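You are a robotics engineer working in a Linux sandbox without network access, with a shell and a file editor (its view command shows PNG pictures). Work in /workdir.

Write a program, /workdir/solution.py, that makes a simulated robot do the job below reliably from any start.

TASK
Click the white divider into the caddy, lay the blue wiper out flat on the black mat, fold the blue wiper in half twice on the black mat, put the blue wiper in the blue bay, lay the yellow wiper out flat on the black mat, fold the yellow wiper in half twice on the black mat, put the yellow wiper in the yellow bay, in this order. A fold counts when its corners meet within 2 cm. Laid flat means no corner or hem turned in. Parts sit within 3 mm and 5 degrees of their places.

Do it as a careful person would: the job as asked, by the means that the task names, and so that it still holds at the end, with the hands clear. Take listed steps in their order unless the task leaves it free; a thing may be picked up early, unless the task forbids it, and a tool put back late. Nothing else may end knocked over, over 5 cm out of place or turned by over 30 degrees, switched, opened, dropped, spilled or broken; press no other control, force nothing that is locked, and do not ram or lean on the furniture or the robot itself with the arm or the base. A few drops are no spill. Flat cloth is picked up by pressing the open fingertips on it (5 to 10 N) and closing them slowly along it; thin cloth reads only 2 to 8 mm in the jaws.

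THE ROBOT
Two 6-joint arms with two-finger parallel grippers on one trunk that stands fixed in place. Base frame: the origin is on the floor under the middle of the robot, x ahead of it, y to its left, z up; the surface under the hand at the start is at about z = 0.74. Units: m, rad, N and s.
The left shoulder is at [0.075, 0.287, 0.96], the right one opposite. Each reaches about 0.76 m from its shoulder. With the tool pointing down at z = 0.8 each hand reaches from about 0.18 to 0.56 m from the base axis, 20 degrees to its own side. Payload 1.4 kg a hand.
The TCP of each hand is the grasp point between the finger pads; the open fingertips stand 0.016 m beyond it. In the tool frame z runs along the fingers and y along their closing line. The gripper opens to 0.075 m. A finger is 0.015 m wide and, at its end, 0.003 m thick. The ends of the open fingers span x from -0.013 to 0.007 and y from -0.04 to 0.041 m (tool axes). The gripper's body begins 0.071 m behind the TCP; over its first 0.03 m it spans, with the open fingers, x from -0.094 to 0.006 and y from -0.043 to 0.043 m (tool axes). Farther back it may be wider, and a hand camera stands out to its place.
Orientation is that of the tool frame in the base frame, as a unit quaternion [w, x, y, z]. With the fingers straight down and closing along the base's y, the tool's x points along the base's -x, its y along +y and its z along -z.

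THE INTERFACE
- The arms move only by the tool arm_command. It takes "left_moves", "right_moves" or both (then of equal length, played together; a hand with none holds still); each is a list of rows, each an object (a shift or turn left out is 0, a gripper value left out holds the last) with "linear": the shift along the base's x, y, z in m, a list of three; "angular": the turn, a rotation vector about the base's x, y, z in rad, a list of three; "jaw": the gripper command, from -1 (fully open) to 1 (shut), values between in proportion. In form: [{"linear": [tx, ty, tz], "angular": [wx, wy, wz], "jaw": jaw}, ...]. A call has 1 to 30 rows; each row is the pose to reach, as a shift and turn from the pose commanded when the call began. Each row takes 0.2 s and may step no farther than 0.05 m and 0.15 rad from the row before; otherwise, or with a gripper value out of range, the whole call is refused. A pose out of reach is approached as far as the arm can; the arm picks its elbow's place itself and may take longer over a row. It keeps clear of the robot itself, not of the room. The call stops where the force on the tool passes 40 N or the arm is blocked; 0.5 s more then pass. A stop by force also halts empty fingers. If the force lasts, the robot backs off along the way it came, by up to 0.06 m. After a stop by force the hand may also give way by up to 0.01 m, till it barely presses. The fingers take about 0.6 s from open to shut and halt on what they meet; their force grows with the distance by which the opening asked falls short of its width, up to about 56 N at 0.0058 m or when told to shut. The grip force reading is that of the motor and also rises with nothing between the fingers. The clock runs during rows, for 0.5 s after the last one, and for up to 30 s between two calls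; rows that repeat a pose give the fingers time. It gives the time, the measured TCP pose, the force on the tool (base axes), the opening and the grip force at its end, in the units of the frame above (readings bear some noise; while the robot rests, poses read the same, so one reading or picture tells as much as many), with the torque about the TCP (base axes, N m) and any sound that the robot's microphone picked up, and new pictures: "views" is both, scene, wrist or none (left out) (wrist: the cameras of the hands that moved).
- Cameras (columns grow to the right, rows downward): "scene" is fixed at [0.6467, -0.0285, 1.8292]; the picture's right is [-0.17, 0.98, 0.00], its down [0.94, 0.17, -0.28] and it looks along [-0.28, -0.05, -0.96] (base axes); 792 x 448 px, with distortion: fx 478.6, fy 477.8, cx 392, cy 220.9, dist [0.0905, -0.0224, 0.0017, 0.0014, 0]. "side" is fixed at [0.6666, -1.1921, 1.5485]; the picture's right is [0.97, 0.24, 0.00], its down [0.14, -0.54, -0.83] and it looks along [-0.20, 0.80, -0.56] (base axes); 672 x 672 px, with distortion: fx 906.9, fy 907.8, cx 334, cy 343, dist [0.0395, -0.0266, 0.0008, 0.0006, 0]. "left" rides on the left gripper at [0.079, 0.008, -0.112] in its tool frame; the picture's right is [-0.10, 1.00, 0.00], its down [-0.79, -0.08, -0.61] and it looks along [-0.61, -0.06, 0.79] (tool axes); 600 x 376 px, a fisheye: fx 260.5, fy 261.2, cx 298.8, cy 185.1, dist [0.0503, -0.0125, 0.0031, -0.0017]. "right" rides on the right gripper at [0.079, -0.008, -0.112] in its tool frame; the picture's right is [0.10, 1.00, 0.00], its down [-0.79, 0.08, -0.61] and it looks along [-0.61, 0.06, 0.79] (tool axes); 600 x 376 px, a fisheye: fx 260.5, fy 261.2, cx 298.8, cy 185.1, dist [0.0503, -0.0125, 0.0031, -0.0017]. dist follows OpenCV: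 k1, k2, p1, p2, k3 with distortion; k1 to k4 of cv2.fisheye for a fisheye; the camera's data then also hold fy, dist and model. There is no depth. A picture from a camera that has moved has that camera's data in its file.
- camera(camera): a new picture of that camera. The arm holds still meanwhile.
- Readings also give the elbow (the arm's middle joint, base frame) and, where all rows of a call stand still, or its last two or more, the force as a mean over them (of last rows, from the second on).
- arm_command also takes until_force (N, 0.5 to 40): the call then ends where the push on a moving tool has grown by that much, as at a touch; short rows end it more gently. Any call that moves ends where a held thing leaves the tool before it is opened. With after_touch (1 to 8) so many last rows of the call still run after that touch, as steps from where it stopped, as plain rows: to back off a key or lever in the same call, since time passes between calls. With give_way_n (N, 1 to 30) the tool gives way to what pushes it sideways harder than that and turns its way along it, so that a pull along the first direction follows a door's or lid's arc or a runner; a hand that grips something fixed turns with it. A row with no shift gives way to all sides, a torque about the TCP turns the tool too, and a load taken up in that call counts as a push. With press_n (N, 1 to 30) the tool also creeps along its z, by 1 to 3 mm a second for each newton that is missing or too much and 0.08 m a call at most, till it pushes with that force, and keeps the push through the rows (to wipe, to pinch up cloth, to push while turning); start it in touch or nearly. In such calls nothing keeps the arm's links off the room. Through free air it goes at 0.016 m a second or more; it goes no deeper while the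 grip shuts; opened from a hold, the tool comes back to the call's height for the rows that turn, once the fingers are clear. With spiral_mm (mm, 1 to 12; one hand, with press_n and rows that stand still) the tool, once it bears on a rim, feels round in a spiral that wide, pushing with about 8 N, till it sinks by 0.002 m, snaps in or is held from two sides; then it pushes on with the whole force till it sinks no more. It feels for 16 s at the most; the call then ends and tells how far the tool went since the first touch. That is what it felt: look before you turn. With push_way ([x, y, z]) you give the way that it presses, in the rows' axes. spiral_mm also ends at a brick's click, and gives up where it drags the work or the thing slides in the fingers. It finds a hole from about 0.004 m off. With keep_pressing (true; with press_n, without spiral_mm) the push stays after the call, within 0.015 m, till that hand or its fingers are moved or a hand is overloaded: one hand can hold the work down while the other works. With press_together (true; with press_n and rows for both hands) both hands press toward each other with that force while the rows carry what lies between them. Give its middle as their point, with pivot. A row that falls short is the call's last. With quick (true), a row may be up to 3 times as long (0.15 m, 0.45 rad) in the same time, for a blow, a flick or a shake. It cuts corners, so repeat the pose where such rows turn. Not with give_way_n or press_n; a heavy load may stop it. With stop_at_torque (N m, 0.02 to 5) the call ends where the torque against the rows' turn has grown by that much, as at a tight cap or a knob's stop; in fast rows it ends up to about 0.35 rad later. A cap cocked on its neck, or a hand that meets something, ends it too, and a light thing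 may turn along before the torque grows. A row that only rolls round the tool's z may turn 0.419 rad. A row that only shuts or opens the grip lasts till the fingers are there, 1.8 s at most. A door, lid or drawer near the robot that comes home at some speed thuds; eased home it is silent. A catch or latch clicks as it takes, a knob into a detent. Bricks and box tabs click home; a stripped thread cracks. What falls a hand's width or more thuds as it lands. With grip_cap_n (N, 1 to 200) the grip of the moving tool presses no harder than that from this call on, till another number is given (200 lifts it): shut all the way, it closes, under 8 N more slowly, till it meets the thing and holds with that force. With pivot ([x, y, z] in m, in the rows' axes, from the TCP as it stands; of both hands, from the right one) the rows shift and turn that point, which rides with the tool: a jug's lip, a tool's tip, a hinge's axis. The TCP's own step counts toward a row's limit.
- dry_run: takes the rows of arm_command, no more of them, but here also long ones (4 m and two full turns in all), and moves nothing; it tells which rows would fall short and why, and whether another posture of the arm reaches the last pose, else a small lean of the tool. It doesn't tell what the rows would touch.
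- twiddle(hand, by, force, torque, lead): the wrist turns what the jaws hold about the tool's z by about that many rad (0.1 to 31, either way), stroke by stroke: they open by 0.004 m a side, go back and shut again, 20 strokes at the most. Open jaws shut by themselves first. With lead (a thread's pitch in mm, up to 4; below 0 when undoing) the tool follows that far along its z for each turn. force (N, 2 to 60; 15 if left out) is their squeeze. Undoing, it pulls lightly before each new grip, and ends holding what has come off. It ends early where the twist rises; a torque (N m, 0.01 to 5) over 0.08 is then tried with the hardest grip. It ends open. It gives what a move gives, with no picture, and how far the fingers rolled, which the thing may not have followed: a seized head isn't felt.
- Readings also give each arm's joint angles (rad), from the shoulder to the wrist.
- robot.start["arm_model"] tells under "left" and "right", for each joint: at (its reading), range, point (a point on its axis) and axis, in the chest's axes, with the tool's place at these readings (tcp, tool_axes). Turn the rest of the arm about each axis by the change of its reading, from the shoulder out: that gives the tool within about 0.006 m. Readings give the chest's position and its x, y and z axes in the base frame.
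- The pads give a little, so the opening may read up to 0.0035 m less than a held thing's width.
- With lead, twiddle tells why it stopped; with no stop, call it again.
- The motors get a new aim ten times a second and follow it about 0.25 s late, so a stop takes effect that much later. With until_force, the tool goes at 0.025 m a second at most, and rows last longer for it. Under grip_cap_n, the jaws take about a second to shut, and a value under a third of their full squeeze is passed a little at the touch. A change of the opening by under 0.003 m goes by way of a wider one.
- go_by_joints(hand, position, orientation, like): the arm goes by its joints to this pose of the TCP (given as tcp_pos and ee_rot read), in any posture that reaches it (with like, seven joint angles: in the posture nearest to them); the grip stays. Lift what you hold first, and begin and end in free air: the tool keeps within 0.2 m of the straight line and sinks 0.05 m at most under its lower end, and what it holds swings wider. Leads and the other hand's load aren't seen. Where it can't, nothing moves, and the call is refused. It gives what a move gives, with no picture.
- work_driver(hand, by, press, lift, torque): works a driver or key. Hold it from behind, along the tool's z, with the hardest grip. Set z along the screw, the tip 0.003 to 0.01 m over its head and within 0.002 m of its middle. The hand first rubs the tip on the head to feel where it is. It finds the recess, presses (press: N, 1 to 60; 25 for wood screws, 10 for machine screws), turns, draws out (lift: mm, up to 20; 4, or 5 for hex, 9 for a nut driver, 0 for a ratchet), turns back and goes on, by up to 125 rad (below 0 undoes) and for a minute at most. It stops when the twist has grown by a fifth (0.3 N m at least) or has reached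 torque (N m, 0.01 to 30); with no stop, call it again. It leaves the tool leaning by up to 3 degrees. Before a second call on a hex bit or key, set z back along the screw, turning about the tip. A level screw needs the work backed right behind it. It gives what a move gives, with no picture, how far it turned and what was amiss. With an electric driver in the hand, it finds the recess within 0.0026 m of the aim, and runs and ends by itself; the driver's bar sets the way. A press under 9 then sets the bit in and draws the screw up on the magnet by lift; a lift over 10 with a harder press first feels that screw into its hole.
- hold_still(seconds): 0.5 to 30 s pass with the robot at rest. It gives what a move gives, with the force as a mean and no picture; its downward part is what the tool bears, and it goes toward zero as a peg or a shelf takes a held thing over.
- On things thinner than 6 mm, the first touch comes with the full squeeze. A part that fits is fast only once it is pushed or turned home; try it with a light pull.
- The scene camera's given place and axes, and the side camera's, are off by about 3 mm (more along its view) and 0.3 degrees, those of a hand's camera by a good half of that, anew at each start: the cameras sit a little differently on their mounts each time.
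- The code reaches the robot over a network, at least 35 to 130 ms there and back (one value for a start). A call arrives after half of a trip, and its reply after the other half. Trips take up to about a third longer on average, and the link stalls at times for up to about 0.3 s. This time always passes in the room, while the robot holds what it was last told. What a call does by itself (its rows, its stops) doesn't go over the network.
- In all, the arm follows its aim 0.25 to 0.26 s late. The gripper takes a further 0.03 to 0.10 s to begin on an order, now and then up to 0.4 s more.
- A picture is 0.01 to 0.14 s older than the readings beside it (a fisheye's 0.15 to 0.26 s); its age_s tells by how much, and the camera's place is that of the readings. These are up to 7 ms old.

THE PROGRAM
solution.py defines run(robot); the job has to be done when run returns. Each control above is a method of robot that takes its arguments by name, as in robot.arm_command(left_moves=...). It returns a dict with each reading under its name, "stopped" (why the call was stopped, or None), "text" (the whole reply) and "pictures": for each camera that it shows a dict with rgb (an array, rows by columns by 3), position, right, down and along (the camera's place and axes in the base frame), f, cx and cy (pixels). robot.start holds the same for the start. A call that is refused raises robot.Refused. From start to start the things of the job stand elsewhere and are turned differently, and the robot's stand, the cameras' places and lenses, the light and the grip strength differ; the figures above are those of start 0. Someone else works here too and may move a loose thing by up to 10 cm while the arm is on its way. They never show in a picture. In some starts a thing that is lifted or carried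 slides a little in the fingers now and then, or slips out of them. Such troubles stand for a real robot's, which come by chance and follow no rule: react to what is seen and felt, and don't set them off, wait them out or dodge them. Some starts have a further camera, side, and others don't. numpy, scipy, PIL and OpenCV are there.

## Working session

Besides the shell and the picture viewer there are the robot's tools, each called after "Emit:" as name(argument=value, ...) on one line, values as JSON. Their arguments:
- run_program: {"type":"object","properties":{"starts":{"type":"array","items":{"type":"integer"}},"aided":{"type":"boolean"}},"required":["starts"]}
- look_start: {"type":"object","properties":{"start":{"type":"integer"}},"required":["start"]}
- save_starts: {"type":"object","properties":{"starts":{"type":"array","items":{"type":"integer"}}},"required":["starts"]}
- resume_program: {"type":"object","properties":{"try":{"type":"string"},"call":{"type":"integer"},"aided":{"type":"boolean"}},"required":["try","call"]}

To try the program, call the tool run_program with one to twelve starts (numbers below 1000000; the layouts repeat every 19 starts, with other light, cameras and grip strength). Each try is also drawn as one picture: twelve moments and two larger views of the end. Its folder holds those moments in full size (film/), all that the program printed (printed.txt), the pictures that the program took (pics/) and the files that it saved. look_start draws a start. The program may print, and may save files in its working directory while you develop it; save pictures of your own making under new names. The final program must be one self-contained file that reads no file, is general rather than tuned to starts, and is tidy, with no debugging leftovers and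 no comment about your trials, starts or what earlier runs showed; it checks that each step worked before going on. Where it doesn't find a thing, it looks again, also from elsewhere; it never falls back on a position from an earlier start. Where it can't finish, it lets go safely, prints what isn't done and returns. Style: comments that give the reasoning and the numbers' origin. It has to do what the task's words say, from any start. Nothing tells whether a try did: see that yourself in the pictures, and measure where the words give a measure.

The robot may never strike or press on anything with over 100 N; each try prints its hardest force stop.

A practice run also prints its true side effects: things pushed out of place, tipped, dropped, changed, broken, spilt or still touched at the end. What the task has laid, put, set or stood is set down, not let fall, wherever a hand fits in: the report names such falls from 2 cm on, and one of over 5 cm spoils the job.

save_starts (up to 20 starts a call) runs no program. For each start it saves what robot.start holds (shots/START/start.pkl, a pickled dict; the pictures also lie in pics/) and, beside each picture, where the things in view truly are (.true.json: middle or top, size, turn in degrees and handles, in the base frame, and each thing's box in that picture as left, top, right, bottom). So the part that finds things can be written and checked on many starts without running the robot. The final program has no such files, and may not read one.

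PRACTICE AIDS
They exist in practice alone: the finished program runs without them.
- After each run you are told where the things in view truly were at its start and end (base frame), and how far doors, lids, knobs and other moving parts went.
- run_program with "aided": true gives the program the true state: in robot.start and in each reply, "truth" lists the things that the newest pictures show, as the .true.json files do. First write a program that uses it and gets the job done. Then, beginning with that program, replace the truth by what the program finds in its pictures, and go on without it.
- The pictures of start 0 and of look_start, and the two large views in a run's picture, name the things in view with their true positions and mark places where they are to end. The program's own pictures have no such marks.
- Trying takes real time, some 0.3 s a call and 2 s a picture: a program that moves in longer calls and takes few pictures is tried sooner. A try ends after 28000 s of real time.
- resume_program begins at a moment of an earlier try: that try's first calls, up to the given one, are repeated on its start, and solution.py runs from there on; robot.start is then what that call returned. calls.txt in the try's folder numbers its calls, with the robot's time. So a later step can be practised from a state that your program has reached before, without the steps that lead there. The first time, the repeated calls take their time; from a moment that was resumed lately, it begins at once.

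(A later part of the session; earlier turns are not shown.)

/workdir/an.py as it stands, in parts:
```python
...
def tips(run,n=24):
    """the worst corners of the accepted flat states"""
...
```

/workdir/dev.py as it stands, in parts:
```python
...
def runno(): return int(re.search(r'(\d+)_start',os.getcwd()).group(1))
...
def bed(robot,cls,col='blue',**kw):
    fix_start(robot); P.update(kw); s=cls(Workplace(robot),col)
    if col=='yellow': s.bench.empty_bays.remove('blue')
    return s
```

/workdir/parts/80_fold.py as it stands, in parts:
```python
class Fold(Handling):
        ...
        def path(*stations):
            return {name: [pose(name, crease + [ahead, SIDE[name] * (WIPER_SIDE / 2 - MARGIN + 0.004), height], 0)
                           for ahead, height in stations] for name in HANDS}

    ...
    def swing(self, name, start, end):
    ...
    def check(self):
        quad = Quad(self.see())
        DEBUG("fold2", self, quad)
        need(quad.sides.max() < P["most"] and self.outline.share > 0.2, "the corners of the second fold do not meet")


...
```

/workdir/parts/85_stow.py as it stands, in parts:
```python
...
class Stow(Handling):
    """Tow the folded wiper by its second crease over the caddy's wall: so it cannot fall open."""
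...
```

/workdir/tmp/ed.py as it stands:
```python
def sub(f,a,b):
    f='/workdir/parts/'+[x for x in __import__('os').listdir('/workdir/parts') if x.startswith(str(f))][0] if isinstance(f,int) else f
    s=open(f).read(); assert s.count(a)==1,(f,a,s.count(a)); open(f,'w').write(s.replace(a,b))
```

```bash
cd /workdir && cat parts/40_bench.py parts/60_outline.py
```

```text
# ----------------------------------------------------------------------------------------------
# The rigid things on the bench. Their sizes were measured on the parts themselves.
# ----------------------------------------------------------------------------------------------

MAT_SIZE, MAT_Z = (0.43, 0.40), TABLE_Z + 0.003
CADDY_SIZE, CADDY_FLOOR_Z, CADDY_RIM_Z = (0.374, 0.184), TABLE_Z + 0.004, TABLE_Z + 0.036
LABEL_SIZE, LABEL_Z = (0.15, 0.15), TABLE_Z + 0.007  # one on each bay's floor
BAYS = {"blue": -0.096, "yellow": 0.096}  # from the caddy's middle along its length
BENCH_LOW, BENCH_HIGH = (0.1, -0.85), (1.0, 0.8)  # a little more than the two arms can reach
PARKED = {name: (np.array([0.11, 0.57 * SIDE[name], 0.93]), tool(65 * SIDE[name]))
          for name in HANDS}  # beside the robot, where no arm hides the bench


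def seek(view, score, angles):
    """Place, heading and value of the best match of a pattern of rectangles.

    score(mean) gives the pattern's value at each cell, where mean(image, size, ahead, aside)
    is the image's mean over a rectangle that lies so far from the cell in the pattern's axes.
    """
    def mean(image, size, ahead=0.0, aside=0.0):
        cells = int(np.hypot(abs(ahead) + size[0] / 2, abs(aside) + size[1] / 2) / view.pitch) + 1
        x, y = np.mgrid[-cells:cells + 1, -cells:cells + 1] * view.pitch
        c, s, _ = toward(angle)
        inside = np.minimum(size[0] / 2 - np.abs(c * x + s * y - ahead),
                            size[1] / 2 - np.abs(c * y - s * x - aside))
        kernel = np.clip(inside / view.pitch + 0.5, 0, 1)
        return cv2.filter2D(image.astype(np.float32), -1, kernel / kernel.sum())

    best = (None, None, -np.inf)
    for angle in angles:
        value = score(mean)
        cell = np.unravel_index(value.argmax(), value.shape)
        if value[cell] > best[2]:
            best = (view.points[cell], float(angle), float(value[cell]))
    return best


def morph(mask, operation, cells):
    disc = cv2.getStructuringElement(cv2.MORPH_ELLIPSE, (2 * cells + 1,) * 2)
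    return cv2.morphologyEx(mask.astype(np.uint8), operation, disc) > 0


def fit_level(cam, edges, middle, reaches=(6, 4, 3, 2)):
    """How far edges must be shifted and turned about middle to fit, and how many then do."""
    def cam_of(x):
        return displaced(cam, -np.array([0, 0, x[2], x[0], x[1], 0]), middle + at(x, 0))

    x, _, fitted = fit_edges(cam_of, edge_layers(cam), edges, np.zeros(3),
                             np.diag([0.02, 0.02, 0.1]) ** 2, reaches)
    return at(x, 0), np.degrees(x[2]), fitted


class Bench:
    """Where the table top, the mat and the caddy are."""

    def __init__(self, cam):
        view = TopView(cam, BENCH_LOW, BENCH_HIGH, MAT_Z, 0.005)
        green = morph(greenish(view.rgb, 0.06) & view.seen, cv2.MORPH_OPEN, 2)
        if green.sum() * view.pitch ** 2 < 0.1:
            raise Trouble("the table top is not in view")
        dark = (view.rgb.max(-1) < 0.65 * np.median(view.rgb[green, 1])) & view.seen
        dark = np.where(coloured(view.rgb), 0.7, dark)  # a wiper may be lying on it
        rim = np.add(MAT_SIZE, 0.1)
        middle, angle, _ = seek(view, lambda mean: mean(dark, MAT_SIZE) + 2 * mean(green, rim)
                                - 2 * mean(green, MAT_SIZE), range(-90, 90, 3))
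        shift, turn, fitted = fit_level(cam, self._mat_edges(middle, angle), middle)
        if len(fitted) < 80:  # of about 200 points round the mat
            raise Trouble("the mat is not in view")
        self.mat, self.mat_angle = middle + shift, angle + turn
        self.mat_outline = rectangle(self.mat, *MAT_SIZE, self.mat_angle)
        self.table, table_edges = self._table(cam, view.points, green)
        self.fixed_edges = np.vstack([self._mat_edges(self.mat, self.mat_angle), *table_edges])
        self.caddy = self.caddy_angle = None
        self.empty_bays = list(BAYS)

    @staticmethod
    def _mat_edges(middle, angle):
        return edge_points(rectangle(middle, *MAT_SIZE, angle), False, GREEN_EDGE, 0.008)

    @staticmethod
    def _table(cam, points, green):
        """The outline of the table that the robot faces, and those of its sides that show."""
        spans = [values[counts > 0.25 * counts.max()][[0, -1]] for values, counts in
                 ((points[:, 0, 0], green.sum(1)), (points[0, :, 1], green.sum(0)))]
        outline = rectangle(at(np.mean(spans, 1), TABLE_Z), *np.ptp(spans, axis=1), 0)
        edges, sides = edge_points(outline, True, GREEN_EDGE, 0.015), []
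        for quarter in range(4):
            side = edges[edges[:, 3:6] @ toward(90 * quarter) > 0.9]
            pivot = side[:, :3].mean(0)
            shift, turn, fitted = fit_level(cam, side, pivot)
            spin = Rotation.from_euler("z", turn, degrees=True)
            side[:, :3] = pivot + shift + spin.apply(side[:, :3] - pivot)
            if len(fitted) >= 20:
                sides.append(side[fitted.min():fitted.max() + 1])
        return outline, sides

    def caddy_edges(self, middle, angle, eye):
        """The caddy's outline and its labels' borders, so far as the walls let eye see them."""
        middle = at(middle, LABEL_Z)
        walls = edge_points(rectangle(middle, *CADDY_SIZE, angle), False, GREEN_EDGE, 0.008)
        from_outside = ((eye - walls[:, :3]) * walls[:, 3:6]).sum(1) > 0
        walls[:, 2] = np.where(from_outside, TABLE_Z, CADDY_RIM_Z)
        bare = [middle + BAYS[colour] * toward(angle) for colour in self.empty_bays]
        labels = np.reshape([edge_points(rectangle(label, *LABEL_SIZE, angle), True, LABEL_EDGE, 0.005)
                             for label in bare], (-1, walls.shape[1]))
        at_rim = mix(labels[:, :3], eye, (CADDY_RIM_Z - LABEL_Z) / (eye[2] - LABEL_Z))
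        in_sight = depth_inside(rectangle(middle, *CADDY_SIZE, angle), at_rim) > 0.007
        return np.vstack([walls, labels[in_sight]])

    def find_caddy(self, cam):
        """The caddy is a frame of dark walls round two labels; it heads to the yellow one."""
        view = TopView(cam, BENCH_LOW, BENCH_HIGH, mix(TABLE_Z, CADDY_RIM_Z, 0.5), 0.005)
        light = np.log(view.rgb.max(-1) + 20)
        light[~view.seen] = np.median(light[view.seen])
        length, width = CADDY_SIZE

        def frame(mean):
            def wall(size, ahead, aside):
                inner, on, outer = (mean(light, size, ahead + d * np.sign(ahead),
                                         aside + d * np.sign(aside)) for d in (-0.04, -0.004, 0.02))
                return np.clip(np.minimum(inner, outer) - on, 0, 0.5)
            return sum(wall((0.008, 0.12), s * length / 2, 0) + wall((0.3, 0.008), 0, s * width / 2)
                       for s in (1, -1)) / 2

        middle, angle, value = seek(view, frame, range(-90, 90, 3))
        if value < 0.6:  # four plain walls give 1
            raise Trouble("the caddy is not in view")
        middle = at(middle, CADDY_FLOOR_Z)
        warmth = (view.rgb[..., 0] - view.rgb[..., 2]) * np.sign((view.points - middle)
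                                                                 @ toward(angle))
        if warmth[depth_inside(rectangle(middle, *CADDY_SIZE, angle), view.points) > 0].sum() < 0:
            angle = wrap(angle + 180)
        shift, turn, _ = fit_level(cam, self.caddy_edges(middle, angle, cam["position"]), middle)
        self.caddy, self.caddy_angle = middle + shift, angle + turn

    def caddy_outline(self):
        return rectangle(self.caddy, *CADDY_SIZE, self.caddy_angle)

    def bay(self, colour):
        return self.caddy + toward(self.caddy_angle) * BAYS[colour]

    def ground(self, point):
        if depth_inside(self.caddy_outline(), point) > 0:
            return LABEL_Z
        return MAT_Z if depth_inside(self.mat_outline, point) > 0 else TABLE_Z

    def caddy_landmarks(self, eye):
        return self.caddy_edges(self.caddy, self.caddy_angle, eye)

    def landmarks(self, eye):
        return np.vstack([self.fixed_edges, self.caddy_landmarks(eye)])


class Workplace:
    """The arms together with what they know of the bench."""

    def __init__(self, robot):
        self.arms = Arms(robot)
        self.bench = Bench(self.overview())
        self.arms.grey_patch = TopView.grid(self.bench.mat - 0.14, self.bench.mat + 0.14, MAT_Z,
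                                            0.005)
        cam = self.overview()  # now without its colour cast
        self.bench = Bench(cam)
        self.bench.find_caddy(cam)
        self.arms.landmarks = self.bench.landmarks

    def park(self, names=HANDS, views=None):
        away = {name: PARKED[name] for name in names
                if norm(self.arms.where(name)[0] - PARKED[name][0]) > 0.05}
        if away and not self.arms.travel(away, views=views):
            for name, pose in away.items():
                if not self.arms.travel({name: pose}):
                    self.arms.untangle(name, *pose)

    def overview(self):
        self.park(views="scene")
        return self.arms.picture("scene")

    def viewpoints(self, name):
        """Pictures in which to seek a thing: the scene camera's, then a hand's from high up."""
        yield self.overview()
        for yaw in (0, -45 * SIDE[name], 30 * SIDE[name]):
            tip = at(self.arms.hand[name].base + 0.3 * toward(yaw), TABLE_Z + 0.2)
            self.arms.travel({name: (tip, tool(yaw))}, gap=OPEN, views="wrist")
            yield self.arms.look(name)


# ----------------------------------------------------------------------------------------------
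# Seeing a wiper: a square of stiffish cloth, known by its colour and read by its outline.
# ----------------------------------------------------------------------------------------------

WIPER_SIDE, PLY = 0.285, 0.0025


def hue(view, colour):
    """How much of the colour each point has: in grey levels, and as 1 for cloth, 0 for the mat."""
    red, _, blue = np.moveaxis(cv2.GaussianBlur(view.rgb, (0, 0), 1), -1, 0)
    tint, usual = (blue - red, 0.44) if colour == "blue" else (red - blue, 0.66)
    return tint, tint / (blue + red + 20) / usual


def cloth_mask(view, colour):
    """Where a top view shows the colour, with the border halfway through the lens's blur."""
    tint, share = hue(view, colour)
    rough, blur = share > 0.57, round(0.003 / view.pitch)
    border = morph(rough, cv2.MORPH_GRADIENT, blur)
    full = cv2.dilate(tint, np.ones((2 * blur + 5,) * 2))
    return np.where(border, tint > 0.45 * full, rough) & view.seen


class Corner:
    """A corner of an outline, with the directions in which its two edges leave it."""

    def __init__(self, points, index):
        # The edges are read from 6 to 24 mm off the corner, where the lens has not rounded them.
        edges = [points[(index + s * np.arange(3, 13)) % len(points)] for s in (1, -1)]
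        self.ahead, self.back = (unit(np.polyfit(np.arange(10), e, 1)[0]) for e in edges)
        self.index, self.tip = index, points[index]
        self.angle = (heading(self.back) - heading(self.ahead)) % 360
        self.inward = heading(self.ahead) + self.angle / 2
        normals = np.cross(UP, [self.ahead, self.back])
        offsets = [(e - self.tip) @ n for e, n in zip(edges, normals)]
        beyond = np.linalg.lstsq(normals, np.mean(offsets, 1), rcond=0.2)[0]
        self.tip = self.tip + beyond
        # A corner of the cloth itself is square and pointed; the end of a pleat is round.
        self.doubt = (((self.angle - 90) / 22) ** 2 + (max(norm(beyond) - 0.002, 0) / 0.003) ** 2
                      + (np.std(offsets, 1).max() / 0.0008) ** 2)


class Outline:
    """What shows of a wiper from above."""

    STEP = 0.002

    def __init__(self, view, mask):
        self.view, self.mask = view, mask
        self.share = mask.sum() * (view.pitch / WIPER_SIDE) ** 2  # 1 when it lies flat
        self.middle = view.points[mask].mean(0)
        self.depth = cv2.distanceTransform(mask.astype(np.uint8), cv2.DIST_L2, 5) * view.pitch
        contours, _ = cv2.findContours(mask.astype(np.uint8), cv2.RETR_EXTERNAL,
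                                       cv2.CHAIN_APPROX_NONE)
        ring = gaussian_filter1d(view.place(max(contours, key=len)), 1.5, axis=0, mode="wrap")
        way = np.cumsum(norm(ring - np.roll(ring, 1, axis=0), axis=1))
        self.points = np.column_stack([np.interp(np.arange(0, way[-1], self.STEP), way, axis,
                                                 period=way[-1]) for axis in ring.T])
        ahead, back = (np.roll(self.points, s, axis=0) - self.points for s in (-8, 8))
        self.bend = wrap(heading(ahead.T) - heading(-back.T))  # anticlockwise: above 0 if convex
        peaks = (self.bend == maximum_filter1d(self.bend, 15, mode="wrap")) & (self.bend > 35)
        self.corners = [Corner(self.points, index) for index in np.flatnonzero(peaks)]

    @classmethod
    def find(cls, cam, bench, colour):
        """The wiper-sized patch of the colour nearest to the mat, outside the caddy, or None."""
        low, high = BENCH_LOW, BENCH_HIGH
        for pitch in (0.003, 0.001):
            view = TopView(cam, low, high, MAT_Z + PLY, pitch)
            mask = cloth_mask(view, colour) & (depth_inside(bench.caddy_outline(), view.points) < 0)
            _, labels = cv2.connectedComponents(morph(mask, cv2.MORPH_OPEN, 2).astype(np.uint8))
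            shares = np.bincount(labels.ravel())[1:] * (pitch / WIPER_SIDE) ** 2
            sized = 1 + np.flatnonzero((shares > 0.08) & (shares < 1.2))
            distances = [norm(view.points[labels == label].mean(0) - bench.mat) for label in sized]
            if min(distances, default=1) > 0.6:  # beyond that, it is somebody else's cloth
                return None
            patch = labels == sized[np.argmin(distances)]
            low, high = view.points[patch].min(0) - 0.06, view.points[patch].max(0) + 0.06
        return cls(view, binary_fill_holes(patch))

    def hems(self):
        """(doubt, corner, next corner) for stretches that may be a whole hem, likeliest first."""
        found = []
        for first, second in itertools.permutations(self.corners, 2):
            steps = (second.index - first.index) % len(self.points)
            short = WIPER_SIDE - steps * self.STEP  # waves take up some of its length
            if -0.03 < short < 0.15:
                bend = np.roll(self.bend, -first.index)[10:steps - 9]
                kinks = (min(bend.min(), 0) / 30) ** 2 + (max(bend.max(), 0) / 60) ** 2
                found.append((first.doubt + second.doubt + kinks + (short / 0.06) ** 2,
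                              first, second))
        return sorted(found, key=lambda hem: hem[0])


class Quad:
    """The four-cornered figure that a spread or folded wiper's outline makes.

    Its corners run anticlockwise: near right, far right, far left, near left.
    """

    def __init__(self, outline):
        points = outline.points
        middle, size, angle = cv2.minAreaRect(points[:, :2].astype(np.float32))
        corners = np.roll(rectangle(at(middle, points[0, 2]), *size, angle),
                          round(angle / 90), axis=0)
        for _ in range(2):
            corners = np.array([meeting(points, corner, corners[[i - 1, i - 3]] - corner,
                                        (0.022, 0.07))  # far enough off to skip a turned-in tip
                                for i, corner in enumerate(corners)])
        self.corners, self.middle = corners, corners.mean(0)
        edges = np.roll(corners, -1, axis=0) - corners
        self.sides = norm(edges, axis=1)
        self.shear = (norm(corners[2] - corners[0]) - norm(corners[3] - corners[1])) / 2 ** 0.5
        self.angle = np.average(wrap(heading(edges.T) - [0, 90, 180, 270]), weights=self.sides)
        apart = norm(points[:, None] - corners, axis=-1)
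        self.outs = self.angle + np.array([-135, -45, 45, 135])
        outs = np.array([toward(out) for out in self.outs])
        reach, aside = points @ outs.T, points @ np.cross(UP, outs).T
        # The outline's width 5 mm short of each tip: 15 mm with blur, twice that if turned in.
        self.bluntness = np.ma.array(aside, mask=reach < reach.max(0) - 0.005).ptp(0).filled()
        self.waviness = np.abs(depth_inside(corners, points[apart.min(1) > 0.025])).max(initial=0)


def meeting(points, corner, ways, span):
    """Where two edges meet that leave about corner in these directions, read over span from it."""
    normals, offsets = [], []
    for along in map(unit, ways):
        across = np.cross(UP, along)
        s, t = (points - corner) @ along, (points - corner) @ across
        near = (s > span[0]) & (s < span[1]) & (np.abs(t) < 0.8 * s)
        slope, offset = np.polyfit(s[near], t[near], 1) if near.sum() > 9 else (0, 0)
        normals.append(across - np.clip(slope, -0.5, 0.5) * along)
        offsets.append(offset)
    return corner + np.linalg.lstsq(normals, offsets, rcond=None)[0]


def corner_in(cam, colour, guess, out):
    """The tip of the cloth's corner that points in the heading out, within 6 cm of guess."""
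    view = TopView(cam, guess - 0.06, guess + 0.06, MAT_Z + PLY, 0.001)
    _, share = hue(view, colour)  # in a hand's shadow it falls to a third
    points = view.points[morph((share > 0.33) & view.seen, cv2.MORPH_OPEN, 1)]
    need(len(points) > 100, "it has been moved")
    return points[np.argsort(points @ toward(out))[-3:]].mean(0)
```

```bash
cd /workdir && cat parts/70_handling.py parts/75_flat.py
```

```text
# ----------------------------------------------------------------------------------------------
# Handling cloth with the fingertips.
# ----------------------------------------------------------------------------------------------

PINCH = 0.04  # the least opening that gathers a ridge tall enough to hold
MARGIN = 0.016  # nearer to a hem, a closing finger slides off it
HOVER = 0.07  # from here a hand's camera sees both the cloth and enough landmarks
BITE = 0.028  # of a hem, this much makes a loop that holds, yet springs flat when let go
RELEASE = 0.028  # let go this high, a held hem has room to uncurl; the rest lies already
BETWEEN_HANDS = np.array([0.435, -0.03, MAT_Z])  # here they can face each other clear of the trunk


class Scoop:
    """A grip on an edge: one finger pins the cloth, the other sweeps the edge up against it."""

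    def __init__(self, pin, out, yaw, tilt, bite=BITE):
        self.pin, self.out, self.yaw, self.tilt = pin, out, yaw, tilt
        self.gap = bite + 0.012
        self.shut = pin, tool(yaw, tilt)

    def pose(self, misses):
        """Rolled by 2 degrees, the sweeping finger stands a ply lower than the other. A miss
        mostly means that the other stood on several plies, seldom that it did not pin."""
        return (self.pin + toward(self.out) * self.gap / 2,
                lean(self.shut[1], self.out, (2, 8, 5, 0.5)[misses % 4]))


class Handling:
    """The moves from which a wiper's steps are made."""

    PLIES = 1

    def __init__(self, work, colour):
        self.work, self.arms, self.bench, self.colour = work, work.arms, work.bench, colour
        self.hand = work.arms.hand
        self.outline = self.other = self.doubted = None
        self.missed = []  # where scoops have come up empty

    def see(self):
        for cam in self.work.viewpoints("left"):
            self.outline = Outline.find(cam, self.bench, self.colour)
            self.other = Outline.find(cam, self.bench, "yellow") if self.colour == "blue" else None
            if self.outline:
                return self.outline
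        raise Trouble("it is nowhere to be seen")

    def on_mat(self, wish, length, width):
        """The place nearest to wish for a piece this size: on the mat, clear of the other wiper."""
        places = TopView.grid(wish - 0.25, wish + 0.25, MAT_Z, 0.005).reshape(-1, 3)
        corners = places[:, None] + rectangle(np.zeros(3), length, width, 0)
        lack = np.maximum(0.02 - depth_inside(self.bench.mat_outline, corners).min(1), 0)
        if self.other:
            clear = np.abs(self.other.points[::4, :2] - places[:, None, :2]) - (length / 2, width / 2)
            lack += 0.5 * np.maximum(0.04 - clear.max(-1).min(-1), 0)
        return places[np.argmin(norm(places - wish, axis=1) + 6 * lack)]

    def lies_on_mat(self, quad):
        return depth_inside(self.bench.mat_outline, quad.corners).min() > 0.002

    def surface(self, point):
        return at(point, self.bench.ground(point) + PLY * (self.PLIES - 0.5))

    def still_there(self, cam, point):
        """Whether a hand's camera shows the cloth round a point as the outline has it."""
        view = TopView(cam, point - 0.04, point + 0.04, self.outline.view.z, 0.001)
        expected = sample(self.outline.mask.astype(np.float32), self.outline.view.cell(view.points))
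        _, found = hue(view, self.colour)  # in the hand's shadow it falls to a third
        missing, extra = (morph(wrong & view.seen, cv2.MORPH_OPEN, 3).sum() / (view.seen.sum() + 1)
                          for wrong in ((found < 0.2) & (expected > 0.5),
                                        (found > 0.6) & (expected < 0.5)))
        print("TEST still", round(missing, 2), round(extra, 2))
        # Seen aslant, a heap also covers ground behind it. If the next overview shows the wiper
        # where it was, the alarm is not believed again.
        unmoved = self.doubted is not None and norm(self.doubted - self.outline.middle) < 0.004
        if unmoved or (missing < 0.1 and extra < 0.2):
            return True
        self.doubted = self.outline.middle
        return False

    def touch(self, poses, gap, force, marks=None):
        """Set the open fingertips on the cloth and press.

        Where marks gives a hand a corner and its heading, the hand keeps its distance from that
        corner as its own camera shows it, which is three times as sharp as the scene camera.
        """
        arms, poses = self.arms, dict(poses)
        over = {name: self.hand[name].leaning(tip + HOVER * UP, turn)
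                for name, (tip, turn) in poses.items()}
        need(arms.travel(over, gap=gap, views="wrist"), "a hand could not get there")
        for name, (tip, turn) in poses.items():
            cam = arms.look(name)
            need(self.outline is None or self.still_there(cam, tip), "it has been moved")
            if marks and name in marks:
                offs = [at(corner_in(cam, self.colour, corner, out) - corner, 0)
                        for corner, out in listed(marks[name])]
                DEBUG("mark", self, cam, name, listed(marks[name]), offs)
                poses[name] = tip + np.clip(offs, -0.012, 0.012).mean(0), turn
        down = {name: [self.hand[name].leaning(tip + height * UP, turn) for height in (0.02, 0.008)]
                for name, (tip, turn) in poses.items()}
        need(arms.move(down, speed=0.06), "a hand was blocked")
        arms.stay(poses, [None] * 6, press_n=force)

    def pinch(self, poses, marks=None):
        self.touch(poses, PINCH, 7, marks)
        DEBUG("pinching", self, poses)
        self.arms.stay(poses, [PINCH * 2 / 3, PINCH / 3, 0, 0], press_n=7)
        self.tighten(poses)
        DEBUG("pinched", self, poses)
        self.check_grip(poses)

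    def scoop(self, grips, hold=0.0, force=8, marks=None):
        arms, rows = self.arms, {}
        self.touch({name: grip.pose(sum(norm(pin - grip.pin) < 0.04 for pin in self.missed)) for name, grip in grips.items()},
                   {name: grip.gap for name, grip in grips.items()}, force, marks)
        DEBUG("pressed", self, grips)
        for name, grip in grips.items():
            tip, turn = arms.commanded[name]
            rows[name] = [(tip - toward(grip.out) * 0.45 * (grip.gap - gap), turn, gap)
                          for gap in (*np.linspace(grip.gap, hold, 6)[1:], hold)]
        arms.play(rows, press_n=force)
        if not hold:
            self.tighten(grips)
        DEBUG("scooped", self, grips)
        self.missed += [grip.pin for name, grip in grips.items() if not self.holds(name)]
        self.check_grip(grips)

    def tighten(self, names):
        """Fingers that rub on the mat are slow: give them time to reach their full squeeze."""
        if min(map(self.arms.squeeze, names)) < 25:
            self.arms.stay(names, [0, 0])

    def holds(self, name):
        """Shut on a ridge of cloth the jaws read 2 mm, and under 0.5 mm on nothing."""
        return self.arms.gap(name) > 0.0005

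    def check_grip(self, names):
        need(all(map(self.holds, names)), "it is not in the fingers")

    def carry(self, ways, **options):
        need(self.arms.move(ways, **options), "a hand could not go on")
        self.check_grip(ways)

    def let_go(self, names, gap=0.05):
        self.arms.stay(names, [gap / 2, gap, gap])
        self.arms.rise(names, 0.05)

    def put_down(self):
        """Lower whatever a hand still holds to the bench, and free the hands."""
        arms = self.arms
        poses = {name: arms.where(name) for name in HANDS}
        busy = [name for name in HANDS if norm(poses[name][0] - PARKED[name][0]) > 0.05]
        holding = [name for name in busy if arms.gap(name) < 0.02
                   and poses[name][0][2] > TABLE_Z + 0.03]
        if holding:
            shift = self.bench.mat[0] - 0.07 - np.mean([poses[name][0][0] for name in holding])
            arms.move({name: self.hand[name].leaning(at(poses[name][0] + [shift, 0, 0], MAT_Z + 0.015),
                                                     tool(tool_angles(poses[name][1])[0], 15))
                       for name in holding}, speed=0.1)
        if busy:
            arms.stay(busy, [0.02, 0.05, 0.05])
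            arms.rise(busy, HOVER)

    def trail(self, name, drop):
        """Lift what one hand holds till it hangs free, and lay it out toward that hand's side."""
        hand, middle = self.hand[name], self.on_mat(BETWEEN_HANDS, WIPER_SIDE, WIPER_SIDE)

        def path(*stations):
            places = [middle + [0, aside * SIDE[name], height] for aside, height in stations]
            return {name: [hand.pose(place, hand.bearing(place), 10) for place in places]}

        self.arms.rise([name], 0.06)
        self.carry(path((-0.03, 0.2), (-0.1, drop + 0.02)), rest=5)
        DEBUG("shaken", self)
        self.carry(path((-0.08, drop - 0.08), (0.13, 0.04), (0.16, RELEASE)), speed=0.1)
        self.let_go([name])

    def slide(self, ways, gap=0.005, marks=None):
        """Press lightly and push the cloth along: it clings to the pads more than to the mat."""
        self.touch({name: way[0] for name, way in ways.items()}, gap, 5 if marks else 3, marks)
        sunk = {name: (self.arms.where(name)[0] - way[0][0]) * UP for name, way in ways.items()}
        self.arms.move({name: [(tip + sunk[name], turn) for tip, turn in way[1:]]
                        for name, way in ways.items()}, speed=0.05, press_n=3, rest=1)
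        self.arms.rise(ways, HOVER)

    def along(self, name, path):
        """Poses for sliding along a path, with the hand as it points from its shoulder."""
        yaw = self.hand[name].bearing(np.mean(path, 0))
        return [self.hand[name].pose(self.surface(place), yaw, 10) for place in path]

    def turn(self, middle, goal, spots, angle):
        """Slide the whole wiper round by angle and its middle to goal, with a hand on each spot.

        Spread fingers pass the turn on best. But side by side the wrists need 15 cm, so on
        spots closer than that they lean apart, and then only shut fingers both touch.
        """
        angle, ways = angle + np.clip(angle, -3, 3), {}  # the cloth stays 3 degrees behind
        close = norm(spots[0] - spots[1]) < 0.15
        for name, spot in zip(HANDS, spots):
            hand, shares = self.hand[name], np.linspace(0, 1, 7)
            path = [self.surface(mix(middle, goal, share) + spun(spot - middle, share * angle))
                    for share in shares]
            yaw, roll = (0, 12 * SIDE[name]) if close else (hand.bearing(np.mean(path, 0)), 0)
            ways[name] = [hand.leaning(place, tool(yaw + (share - 0.5) * angle, 10, roll))
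                          for place, share in zip(path, shares)]
        self.slide(ways, 0.005 if close else 0.03)


class LayFlat(Handling):
    """Hang the wiper from the two ends of a hem, draw it out over the mat, and smooth it."""

    HEMS = ([2, 1], [3, 0])  # the far and the near one, by the left and right hand's corners
    DIAGONALS = ([2, 0], [3, 1])

    def __init__(self, work, colour):
        super().__init__(work, colour)
        self.place = None
        self.best_share = 0
        self.tried = []  # outward headings of the hems that have been hung to no avail
        self.curled, self.unrolled = None, False  # the corners that are to be ironed next
        self.passes = self.squarings = 0

    def run(self):
        for _ in range(P["rounds"]):
            quad = Quad(self.see())
            self.place = self.on_mat(BETWEEN_HANDS, WIPER_SIDE + 0.03, WIPER_SIDE + 0.01)
            print("TEST quad", round(self.outline.share, 3), (quad.sides * 1e3).round(), (quad.bluntness * 1e3).round(), round(quad.waviness * 1e3), round(quad.angle), round(quad.shear * 1e3))
            try:
                # A stroke would iron a large dog-ear in for good; hanging, it falls open.
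                if (self.outline.share < 0.85 or quad.waviness > 0.025
                        or quad.bluntness.max() > 0.05):
                    self.spread()
                elif self.smooth(quad):
                    return
            except Trouble as trouble:
                print(f"Laying the {self.colour} wiper flat: {trouble}; trying again.")
                self.put_down()
        raise Trouble("it does not lie flat")

    def spread(self):
        """Hang it from the likeliest hem, or first tow that hem to where both hands reach it."""
        self.curled, self.unrolled, self.squarings = None, False, 0
        if self.outline.share > self.best_share + 0.08:
            self.best_share, self.tried = self.outline.share, []
        options = []
        for doubt, first, second in self.outline.hems()[:6]:
            held, out = self.hem_grips(first, second), heading(second.tip - first.tip) - 90
            effort = 6 if not held else sum(grip.tilt + 80 - abs(yaw)
                                            for grip, yaw, _ in held.values()) / 70
            repeats = sum(abs(wrap(out - before)) < 45 for before in self.tried)
            options.append((doubt + effort + 7 * repeats, first, second, held, out))
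        for _, first, second, held, out in sorted(options, key=lambda option: option[0]):
            if held:
                turned = self.hang(held) - out
            elif norm(self.outline.middle - self.place) < 0.1 and abs(wrap(out, 180)) > 30:
                turned = self.swivel(-wrap(out, 180))
            else:
                turned = self.tow(first, second)
            if turned is not None:
                self.tried = [before + turned for before in self.tried + [out] * bool(held)]
                break
        else:
            self.fetch()
        self.missed.clear()

    def fetch(self):
        """With no corner to be had, lift it by any fold and trail it across the mat."""
        outline = self.outline
        name = min(HANDS, key=lambda name: norm(self.hand[name].base - outline.middle))
        hand, inner = self.hand[name], outline.view.points[outline.depth > 0.5 * min(outline.depth.max(), 0.05)]
        spot = self.surface(inner[norm(inner - mix(self.place, hand.base, 0.3), axis=1).argmin()])
        print("TEST fetch", name, spot)
        self.pinch({name: hand.pose(spot, hand.bearing(spot), 10)})
        self.trail(name, 0.3)

    def smooth(self, quad):
        """Whether the opened wiper lies flat and square. If not, it gets the stroke it needs.

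        A corner that has been gripped tends to roll under. Stroked outward it would roll on, so
        the cloth is first drawn away from it, which unrolls it, and only then is it pressed flat.
        """
        blunt = quad.bluntness.max() > min(quad.bluntness.min() + 0.012, 0.025) + 0.003 * self.passes
        slack = max(WIPER_SIDE - quad.sides.min(), quad.waviness - 0.003) > 0.009 + 0.002 * self.passes
        if self.passes and self.unrolled and not slack:
            self.curled, self.unrolled = None, False
        if not self.curled and (blunt or slack or not self.lies_on_mat(quad)):
            self.passes += 1
            worst = np.argmax(quad.bluntness if blunt else norm(quad.corners - self.place, axis=1))
            self.curled = self.HEMS[worst in (0, 3)]
        if self.passes > 4:
            self.spread()
        elif self.curled:
            drawn = self.HEMS[1 - self.HEMS.index(self.curled)]
            away = unit(quad.middle - quad.corners[self.curled].mean(0))
            if self.unrolled:
                square = rectangle(quad.middle, WIPER_SIDE, WIPER_SIDE, quad.angle)
                shift = (quad.corners - square)[drawn].mean(0) - 0.006 * away
                self.stroke(quad, self.curled, square + shift)
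                self.curled = None
            else:
                short = 0.035 - (self.place - quad.middle) @ away
                self.stroke(quad, drawn, rectangle(self.place + max(short, 0.01) * away,
                                                   WIPER_SIDE + 0.005, WIPER_SIDE + 0.005, 0))
            self.unrolled = not self.unrolled
        elif abs(quad.shear - P["shear"]) > 0.004 and self.squarings < 2:
            # The weave shears easily and stays so: stretch the shorter diagonal.
            self.squarings += 1
            stretch = 1 + (abs(quad.shear - P["shear"]) + P["spring"]) / 2 / WIPER_SIDE
            self.stroke(quad, self.DIAGONALS[int(quad.shear > P["shear"])], mix(quad.middle, quad.corners, stretch))
        else:
            return True
        return False

    def stroke(self, quad, pair, goals):
        """Slide two corners to their goals, pressing so near the tips that these are ironed."""
        paths, marks = {}, {}
        for name, i in zip(HANDS, pair):
            spot, shift = quad.corners[i] - 0.024 * toward(quad.outs[i]), at(goals[i] - quad.corners[i], 0)
            # Rubbing on the mat, the soft arm stays behind by up to a centimetre.
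            paths[name] = self.along(name, [spot, spot + shift + unit(shift) * min(0.003 + norm(shift), 0.01)])
            marks[name] = quad.corners[i], quad.outs[i]
        print("TEST smooth", pair, ((goals - quad.corners)[pair, :2] * 1e3).round().tolist())
        self.slide(paths, marks=marks)

    def corner_grips(self, name, corner, tilts=(10, 20, 30)):
        """The scoops with which a hand can take a corner: over either edge, or over its tip."""
        if sum(norm(pin - corner.tip) < 0.055 for pin in self.missed) >= 3:
            return
        for skew, bite, aside in ((-45, BITE, -P["off"]), (0, P["tipbite"], 0), (45, BITE, P["off"])):
            out = corner.inward + 180 + skew
            pin = self.surface(corner.tip - toward(out) * bite + toward(out + 90) * aside)
            if self.bench.ground(pin + toward(out) * (bite + 0.02)) < self.bench.ground(pin):
                continue  # the sweeping finger would catch on the mat's edge
            for yaw, least in itertools.product((wrap(out + 90), wrap(out - 90)), tilts):
                tilt = self.hand[name].least_tilt(pin + toward(out) * 0.033, yaw, least)
                if tilt is not None:
                    yield Scoop(pin, out, yaw, tilt, bite)

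    def hem_grips(self, first, second):
        """For each hand (scoop, yaw once spread, distance from its corner along the hem), or None."""
        ends = sorted([(first, first.inward - 45), (second, second.inward + 45)],
                      key=lambda end: -end[0].tip[1])
        if ends[0][0].tip[1] - ends[1][0].tip[1] < 0.1:
            return None
        options = [[(grip, wrap(grip.yaw - hem - 90 * SIDE[name]),
                     (grip.pin - corner.tip) @ toward(hem))
                    for grip in self.corner_grips(name, corner)
                    if -1 < wrap(grip.yaw - hem) * SIDE[name] < 91]
                   for name, (corner, hem) in zip(HANDS, ends)]
        pairs = [pair for pair in itertools.product(*options)
                 if hands_apart(grip.shut for grip, _, _ in pair)]
        # Hands that face each other hold the cloth in its own plane, so it hangs without pleats.
        best = min(pairs, key=lambda pair: sum(grip.tilt - abs(yaw) for grip, yaw, _ in pair),
                   default=None)
        return best and dict(zip(HANDS, best))

    def hang(self, held):
        grips = {name: grip for name, (grip, _, _) in held.items()}
        left, right = (grips[name].pin for name in HANDS)
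        way = toward(0 if np.cross(left - right, self.outline.middle - right)[2] > 0 else 180)
        drop = WIPER_SIDE - 0.02  # what hangs below the fingertips
        end = self.place + way * (drop - WIPER_SIDE / 2 + 0.015)

        def path(*stations):
            return {name: [self.hand[name].leaning(
                end + toward(90 * SIDE[name]) * (WIPER_SIDE / 2 - used) - way * back + UP * height,
                tool(yaw, 10)) for back, height in stations] for name, (_, yaw, used) in held.items()}

        print("TEST hang", [(round(yaw), round(grip.tilt)) for grip, yaw, _ in held.values()])
        self.scoop(grips)
        self.carry({name: self.hand[name].leaning(grip.pin + 0.05 * UP, grip.shut[1])
                    for name, grip in grips.items()}, speed=0.1)
        above = (end - self.outline.middle) @ way
        self.carry(path((above, 0.15), (above, drop + 0.03), (drop + 0.04, drop + 0.012)), speed=0.1,
                   rest=4)
        DEBUG("hung", self)
        self.carry(path((drop - 0.02, drop - 0.016), (0.03, 0.04), (0, RELEASE)), speed=0.08)
        self.let_go(HANDS)
        self.curled, self.passes = self.HEMS[int(way[0] < 0)], 0
        return heading(way)

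    def swivel(self, angle):
        """Turn it where it lies, pressing at the two ends of a line through its middle."""
        outline = self.outline
        inner = outline.view.points[outline.depth > 0.6 * min(outline.depth.max(), 0.04)]
        spots = [inner[norm(inner - outline.middle - side * 0.1 * toward(90 - angle / 2),
                            axis=1).argmin()] for side in (1, -1)]
        print("TEST swivel", round(angle))
        self.turn(outline.middle, self.place, spots, angle)
        return angle

    def tow(self, first, second):
        """Tow it by one corner, so that the hem trails across the mat between the hands.

        Gives the angle by which that has turned it, or None if neither corner is within reach.
        """
        options, middle = [], self.outline.middle
        goals = TopView.grid(self.place - 0.15, self.place + 0.151, MAT_Z, 0.03).reshape(-1, 3)
        for (corner, other), name in itertools.product(((first, second), (second, first)), HANDS):
            # The middle follows like a trailer, whose angle to the course dies away on a tractrix.
            pull, length = heading(corner.tip - middle), norm(corner.tip - middle) + 0.03
            askew = wrap(heading((goals - corner.tip).T) - pull)
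            turns = askew - 2 * np.degrees(np.arctan(np.tan(np.radians(askew / 2)) * np.exp(
                -norm(goals - corner.tip, axis=1) / length)))
            ends = goals - [length * toward(pull + turn) for turn in turns]
            costs = (np.abs(wrap(heading(corner.tip - other.tip) + turns - 90, 180))
                     + 500 * norm(ends - self.place, axis=1) + 2 * np.maximum(np.abs(askew) - 60, 0))
            for grip in self.corner_grips(name, corner, (10,)):
                for i in np.argsort(costs)[:25]:
                    tilt = self.hand[name].least_tilt(goals[i], grip.yaw + turns[i])
                    if tilt is not None:
                        skew = abs(wrap(grip.out - corner.inward - 180))
                        options.append((costs[i] + grip.tilt + (tilt + P["skew"] * skew) / 2, name, grip,
                                        goals[i], turns[i]))
                        break
        if not options:
            return None
        _, name, grip, goal, turn = min(options, key=lambda option: option[0])
        print("TEST tow", name, round(grip.yaw), round(grip.tilt), goal[:2], round(turn))
        self.scoop({name: grip})
        self.carry({name: [self.hand[name].pose(mix(grip.pin, goal, share ** 2) + 0.02 * UP,
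                                                grip.yaw + share * turn)
                           for share in np.linspace(0, 1, 4)]}, speed=0.1)
        self.let_go([name])
        return turn
```

```bash
cd /workdir && python3 an.py cone 259 && python3 an.py stages 259 all && python3 an.py runs 259 . 260 && grep -v '^   look' runs/259_*/log.txt | cut -c1-200 | tail -45
```

```text
05:35:57
start shear | fold1 top-bottom x,y(along swing): lying, held | end P1 P2 P3 rel P4: x (y) (z) = spread flat top | stowed
 150b@2   -2 r| -2   0,  6   0| -2  -6  -1 (-11   4   2) (  5   7   2) =16 16 17 @23
05:35:57
150b flat      320 -218   1 |604 -219   1 |602  66   5 |318  66   2 
150b pinching_l 320 -218   1 |604 -219   1 |602  66   5 |318  66   2 tip 461  49   3
150b pinching_r 320 -218   1 |604 -219   1 |602  66   5 |318  66   2 tip 459 -199   2
150b hung      607 -184  28 |610 -190  24 |633  89  28 |617  92  24 tip 600 -175 154
150b hungS     605 -184  28 |608 -190  24 |630  89  27 |613  92  23 
150b fold1     472 -192   6 |478 -192   8 |483  90   9 |485  90   3 tip 352 -174   9
150b swung     527 -41   2 |532 -26   2 |483  91   9 |485  90   3 tip 425  23  45
150b down      483  80   6 |478  95   8 |484  92   3 |485  90   1 tip 355  74  20
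150b downS     483  80   6 |478  95   8 |484  92   3 |485  90   1 
150b fold2     483  79   6 |479  94   8 |484  92   3 |485  90   1 
05:35:57
REC 1 flat
#3 pinch/touch/travel/glide t176(+10.8) | l [0.4618, 0.0552, 0.8281] F[-2.71, 1.37, -0.16] gap 40.1 g0 | r [0.461, -0.207, 0.8299] F[0.22, 0.05, 0.54] gap 40.0 g0
TEST still 0.0 0.0
TEST still 0.0 0.0
#4 pinch/touch/glide t178(+2.1) | l [0.4586, 0.0527, 0.77] F[-0.5, 0.4, 0.3] gap 40.1 g0 | r [0.4566, -0.1968, 0.7636] F[1.2, -1.3, -0.1] gap 40.0 g0
#5 pinch/touch/stay t180(+1.7) | l [0.4587, 0.0525, 0.7621] F[-1.88, 0.73, 5.77] gap 39.9 g0 | r [0.4556, -0.1961, 0.7562] F[-2.05, -1.21, 6.05] gap 40.0 g0
REC 2 pinching_l
REC 3 pinching_r
#6 pinch/stay t186(+7.0) | l [0.4593, 0.0512, 0.762] F[-0.27, 0.15, 8.85] gap 3.0 g6 | r [0.4569, -0.1945, 0.756] F[-0.24, -1.01, 8.94] gap 2.1 g52
#7 pinch/tighten/stay t187(+0.9) | l [0.4593, 0.0512, 0.762] F[1.34, -0.62, 8.92] gap 3.0 g6 | r [0.4569, -0.1945, 0.756] F[0.64, -0.9, 8.91] gap 2.1 g52
#8 rise/glide t189(+1.4) | l [0.4574, 0.0514, 0.814] F[0.2, 0.2, -0.6] gap 2.1 g52 | r [0.4569, -0.1947, 0.809] F[-0.2, 0.2, -1.3] gap 2.1 g52
#9 carry/glide t194(+4.8) | l [0.597, 0.0896, 0.9139] F[-0.26, -1.02, -0.09] gap 2.1 g52 | r [0.5932, -0.1715, 0.9052] F[-4.13, 0.63, -0.93] gap 2.1 g52
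REC 4 hung
REC 5 hungS
#12 carry/glide t200(+5.9) | l [0.3509, 0.0843, 0.7672] F[2.22, -2.59, -0.55] gap 2.1 g52 | r [0.3491, -0.1709, 0.7641] F[1.94, 1.16, -0.58] gap 2.1 g52
#13 let_go/stay t201(+1.4) | l [0.3468, 0.0894, 0.7655] F[0.19, -0.53, -0.33] gap 35.0 g0
#14 let_go/rise/glide t202(+1.2) | l [0.3479, 0.0916, 0.8157] F[2.9, -2.2, -0.2] gap 35.0 g0
#15 park/travel/glide t208(+5.9) | l [0.1091, 0.5724, 0.9422] F[-0.37, -0.43, 0.05] gap 35.0 g0
REC 6 fold1
#16 swing/carry/glide t215(+6.6) | r [0.4154, 0.0274, 0.807] F[0.8, 1.4, 0.5] gap 2.0 g52
#17 swing/carry/glide t216(+1.0) | r [0.4154, 0.0273, 0.8069] F[-0.65, -0.99, 0.29] gap 2.0 g52
TEST shift [3. 2. 0.]
REC 7 swung
#18 swing/carry/glide t219(+3.6) | r [0.3455, 0.0702, 0.7802] F[1.26, 2.98, -1.05] gap 2.0 g52
REC 8 down
REC 9 downS
#21 swing/stay t221(+1.7) | r [0.3452, 0.0707, 0.7808] F[0.27, -0.04, -0.1] gap 23.8 g0
#22 swing/glide t223(+1.7) | r [0.3151, 0.0745, 0.8298] F[-0.2, -0.5, -1.3] gap 23.8 g0
#23 overview/park/travel/glide t229(+6.4) | r [0.1096, -0.5571, 0.9452] F[-0.54, 1.23, -0.39] gap 23.8 g0
REC 10 fold2
```

View /workdir/tmp/a.png

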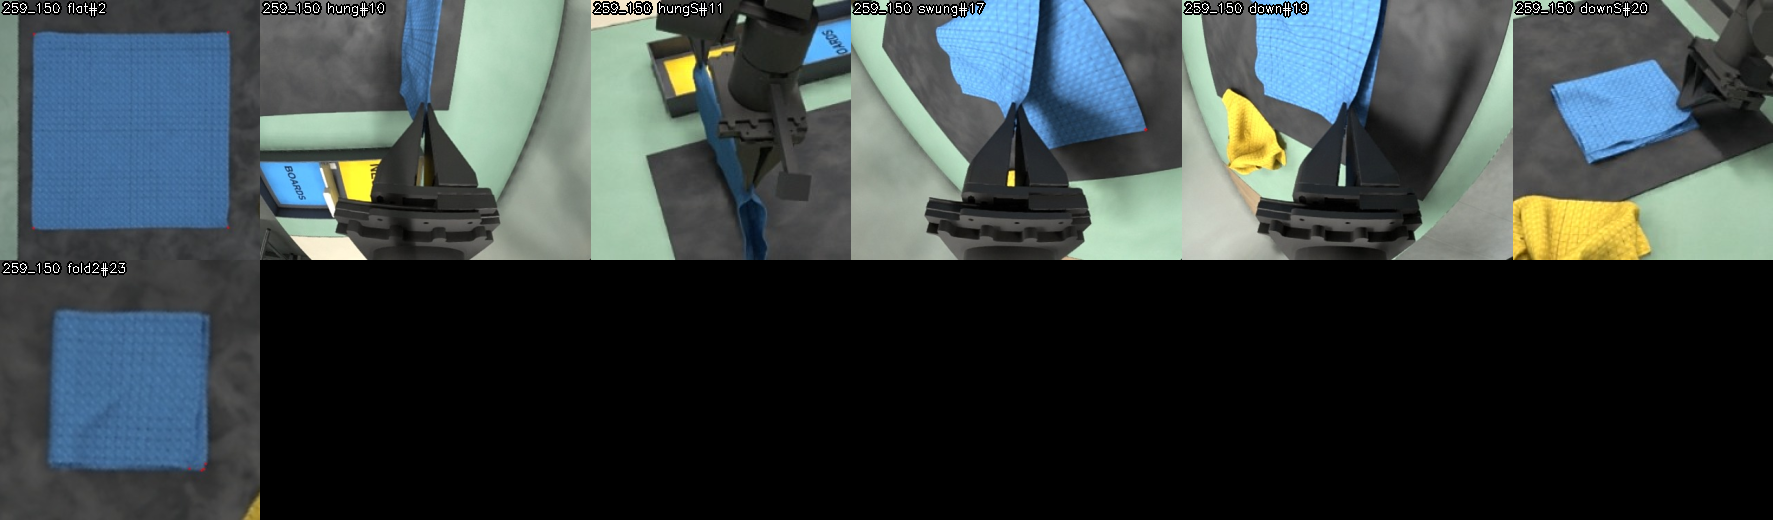

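```bash
cd /workdir/tmp && cat > e1.py <<'E'
from ed import sub
sub(80,"""        self.swing(swinging, tips[swinging], tips[other])
        self.check()
""","""        self.swing(swinging, tips[swinging], tips[other])
        self.check()
        P["second"] = 90 * SIDE[swinging]
""")
sub(85,"self.crease = 180  #","self.crease = 180 if P['by'] == 1 else P['second']  #")
sub(80,"P = dict(twist","P = dict(by=1, second=-90, twist")
E
python3 e1.py && cd .. && cat > solution.py <<'E'
import sys; sys.path.insert(0,'/workdir')
from dev import *
@guard
def run(robot):
    v={260:dict(by=1,H=0.035,roll=45),261:dict(by=2,H=0.07,roll=30)}[runno()]
    s=bed(robot,Fold,most=1,**v); s.run(); Stow(s.work,'blue').run()
E
```

```text
(no output)
```

Emit:
resume_program(try="242_start150", call=52, aided=true)

```text
start 150: the program ran to its end; ended at 407 s after 84 calls; force stops 0; side effects: none; picture: runs/260_start150/film.png
truly, at the start (base frame, m): white divider middle [0.452, -0.275, 0.771], turned -2.0 degrees; blue wiper middle [0.337, 0.274, 0.761], its own corners [[0.282, 0.363, 0.744], [0.301, 0.276, 0.741], [0.338, 0.164, 0.741], [0.394, 0.344, 0.741]], 28% lying open; black mat top [0.47, -0.04, 0.743], turned -90.0 degrees; blue bay top [0.356, -0.41, 0.744], turned -90.0 degrees; yellow wiper middle [0.576, 0.238, 0.759], its own corners [[0.556, 0.306, 0.741], [0.645, 0.237, 0.741], [0.648, 0.158, 0.747], [0.471, 0.238, 0.743]], 32% lying open; yellow bay top [0.544, -0.41, 0.744], turned -90.0 degrees; wiper caddy middle [0.45, -0.41, 0.758], turned -90.0 degrees
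truly, at the end (base frame, m): white divider middle [0.45, -0.41, 0.775], turned -90.0 degrees; blue wiper middle [0.369, -0.384, 0.754], its own corners [[0.384, -0.273, 0.763], [0.324, -0.341, 0.752], [0.307, -0.342, 0.752], [0.379, -0.275, 0.774]], 31% lying open; black mat top [0.47, -0.04, 0.743], turned -90.0 degrees; blue bay top [0.356, -0.41, 0.744], turned -90.0 degrees; yellow wiper middle [0.576, 0.238, 0.759], its own corners [[0.556, 0.306, 0.741], [0.645, 0.237, 0.741], [0.648, 0.158, 0.747], [0.471, 0.238, 0.743]], 32% lying open; yellow bay top [0.544, -0.41, 0.744], turned -90.0 degrees; wiper caddy middle [0.45, -0.41, 0.758], turned -90.0 degrees
EXC
```

Emit:
resume_program(try="242_start150", call=52, aided=true)

```text
start 150: the program ran to its end; ended at 287 s after 38 calls; force stops 0; side effects: none; picture: runs/261_start150/film.png
truly, at the start (base frame, m): white divider middle [0.452, -0.275, 0.771], turned -2.0 degrees; blue wiper middle [0.337, 0.274, 0.761], its own corners [[0.282, 0.363, 0.744], [0.301, 0.276, 0.741], [0.338, 0.164, 0.741], [0.394, 0.344, 0.741]], 28% lying open; black mat top [0.47, -0.04, 0.743], turned -90.0 degrees; blue bay top [0.356, -0.41, 0.744], turned -90.0 degrees; yellow wiper middle [0.576, 0.238, 0.759], its own corners [[0.556, 0.306, 0.741], [0.645, 0.237, 0.741], [0.648, 0.158, 0.747], [0.471, 0.238, 0.743]], 32% lying open; yellow bay top [0.544, -0.41, 0.744], turned -90.0 degrees; wiper caddy middle [0.45, -0.41, 0.758], turned -90.0 degrees
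truly, at the end (base frame, m): white divider middle [0.45, -0.41, 0.775], turned -90.0 degrees; blue wiper middle [0.369, -0.411, 0.749], its own corners [[0.44, -0.34, 0.75], [0.434, -0.366, 0.752], [0.431, -0.34, 0.758], [0.44, -0.341, 0.753]], 25% lying open; black mat top [0.47, -0.04, 0.743], turned -90.0 degrees; blue bay top [0.356, -0.41, 0.744], turned -90.0 degrees; yellow wiper middle [0.576, 0.238, 0.759], its own corners [[0.556, 0.306, 0.741], [0.645, 0.237, 0.741], [0.648, 0.158, 0.747], [0.471, 0.238, 0.743]], 32% lying open; yellow bay top [0.544, -0.41, 0.744], turned -90.0 degrees; wiper caddy middle [0.45, -0.41, 0.758], turned -90.0 degrees
```

```bash
cd /workdir && python3 an.py cone+notes 260 261 && python3 an.py stages 260 all 'fold|sw|st|sc|wall|in' && python3 an.py stages 261 all 'fold|sw|st|sc|wall|in' && python3 an.py runs 260,261 'sw|fo|st|sc|wa' 230
```

```text
05:44:27
start shear | fold1 top-bottom x,y(along swing): lying, held | end P1 P2 P3 rel P4: x (y) (z) = spread flat top | stowed
 150b@2   -2 r|  0   0,  6   0| -1  -7   1 ( -8   8   2) (  4   6   1) =17 17 24 @19| 17  27
 150b@2   -2 r| -1  -1,  4  -1|  6   0   0 (-12   3   2) (  3   5   2) =16 16 18 @18| 17 104 104 104 104 104 104 104 104
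150 done 0 sees [0, 0] 
150 done 0 sees [0, 0] 
05:44:28
150b fold1     480 -195   6 |484 -196   8 |485  87   9 |486  88   3 tip 358 -178   8
150b swung     537 -56   1 |544 -37   2 |485  87   9 |486  88   3 tip 437  20  26
150b fold2     489  78   4 |483  93   6 |483  92   3 |483  90   1 
150b stow      489  78   4 |483  93   6 |483  92   3 |483  90   1 
150b stow      316  24   4 |300  19   6 |302  19   3 |303  19   1 
150b scoop_r   317  25   4 |301  21   6 |302  20   3 |304  20   1 
150b wall      324 -177  21 |308 -177  20 |336 -130  11 |342 -125   1 tip 362 -294  56
150b in        327 -343   9 |310 -344   9 |382 -277  31 |387 -275  19 
150b stow      327 -343   9 |310 -344   9 |382 -277  31 |387 -275  20 
150b stow      327 -343   9 |310 -344   9 |382 -277  31 |387 -275  20 
150b stow      327 -343   9 |310 -344   9 |382 -277  31 |387 -275  20 
150b stow      327 -343   9 |310 -344   9 |382 -277  31 |387 -275  20 
150b stow      327 -343   9 |310 -344   9 |382 -277  32 |387 -275  20 
150b stow      327 -343   9 |310 -344   9 |382 -277  32 |387 -275  20 
150b stow      327 -343   9 |310 -344   9 |382 -277  31 |387 -275  20 
150b stow      327 -343   9 |310 -344   9 |382 -277  31 |387 -275  20 
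05:44:28
150b fold1     477 -198   6 |483 -198   8 |489  85   8 |489  85   2 tip 356 -178   9
150b swung     523 -29   1 |526 -11   2 |489  85   8 |489  85   2 tip 425  12  65
150b fold2     488  77   5 |482  93   7 |490  87   2 |489  85   1 
150b stow      488  77   5 |482  93   7 |490  87   2 |489  85   1 
150b stow      438  13   6 |432  29   7 |441  24   2 |440  22   1 
150b scoop_r   434  -5   8 |431  26   9 |441  21   2 |440  20   1 
150b wall      434 -212   7 |430 -184   9 |440 -188   2 |439 -189   1 tip 363 -294  55
150b in        436 -370   9 |435 -342  15 |443 -343   9 |443 -342   6 
150b stow      437 -368   9 |434 -342  15 |443 -343  10 |443 -342   7 
05:44:28
```

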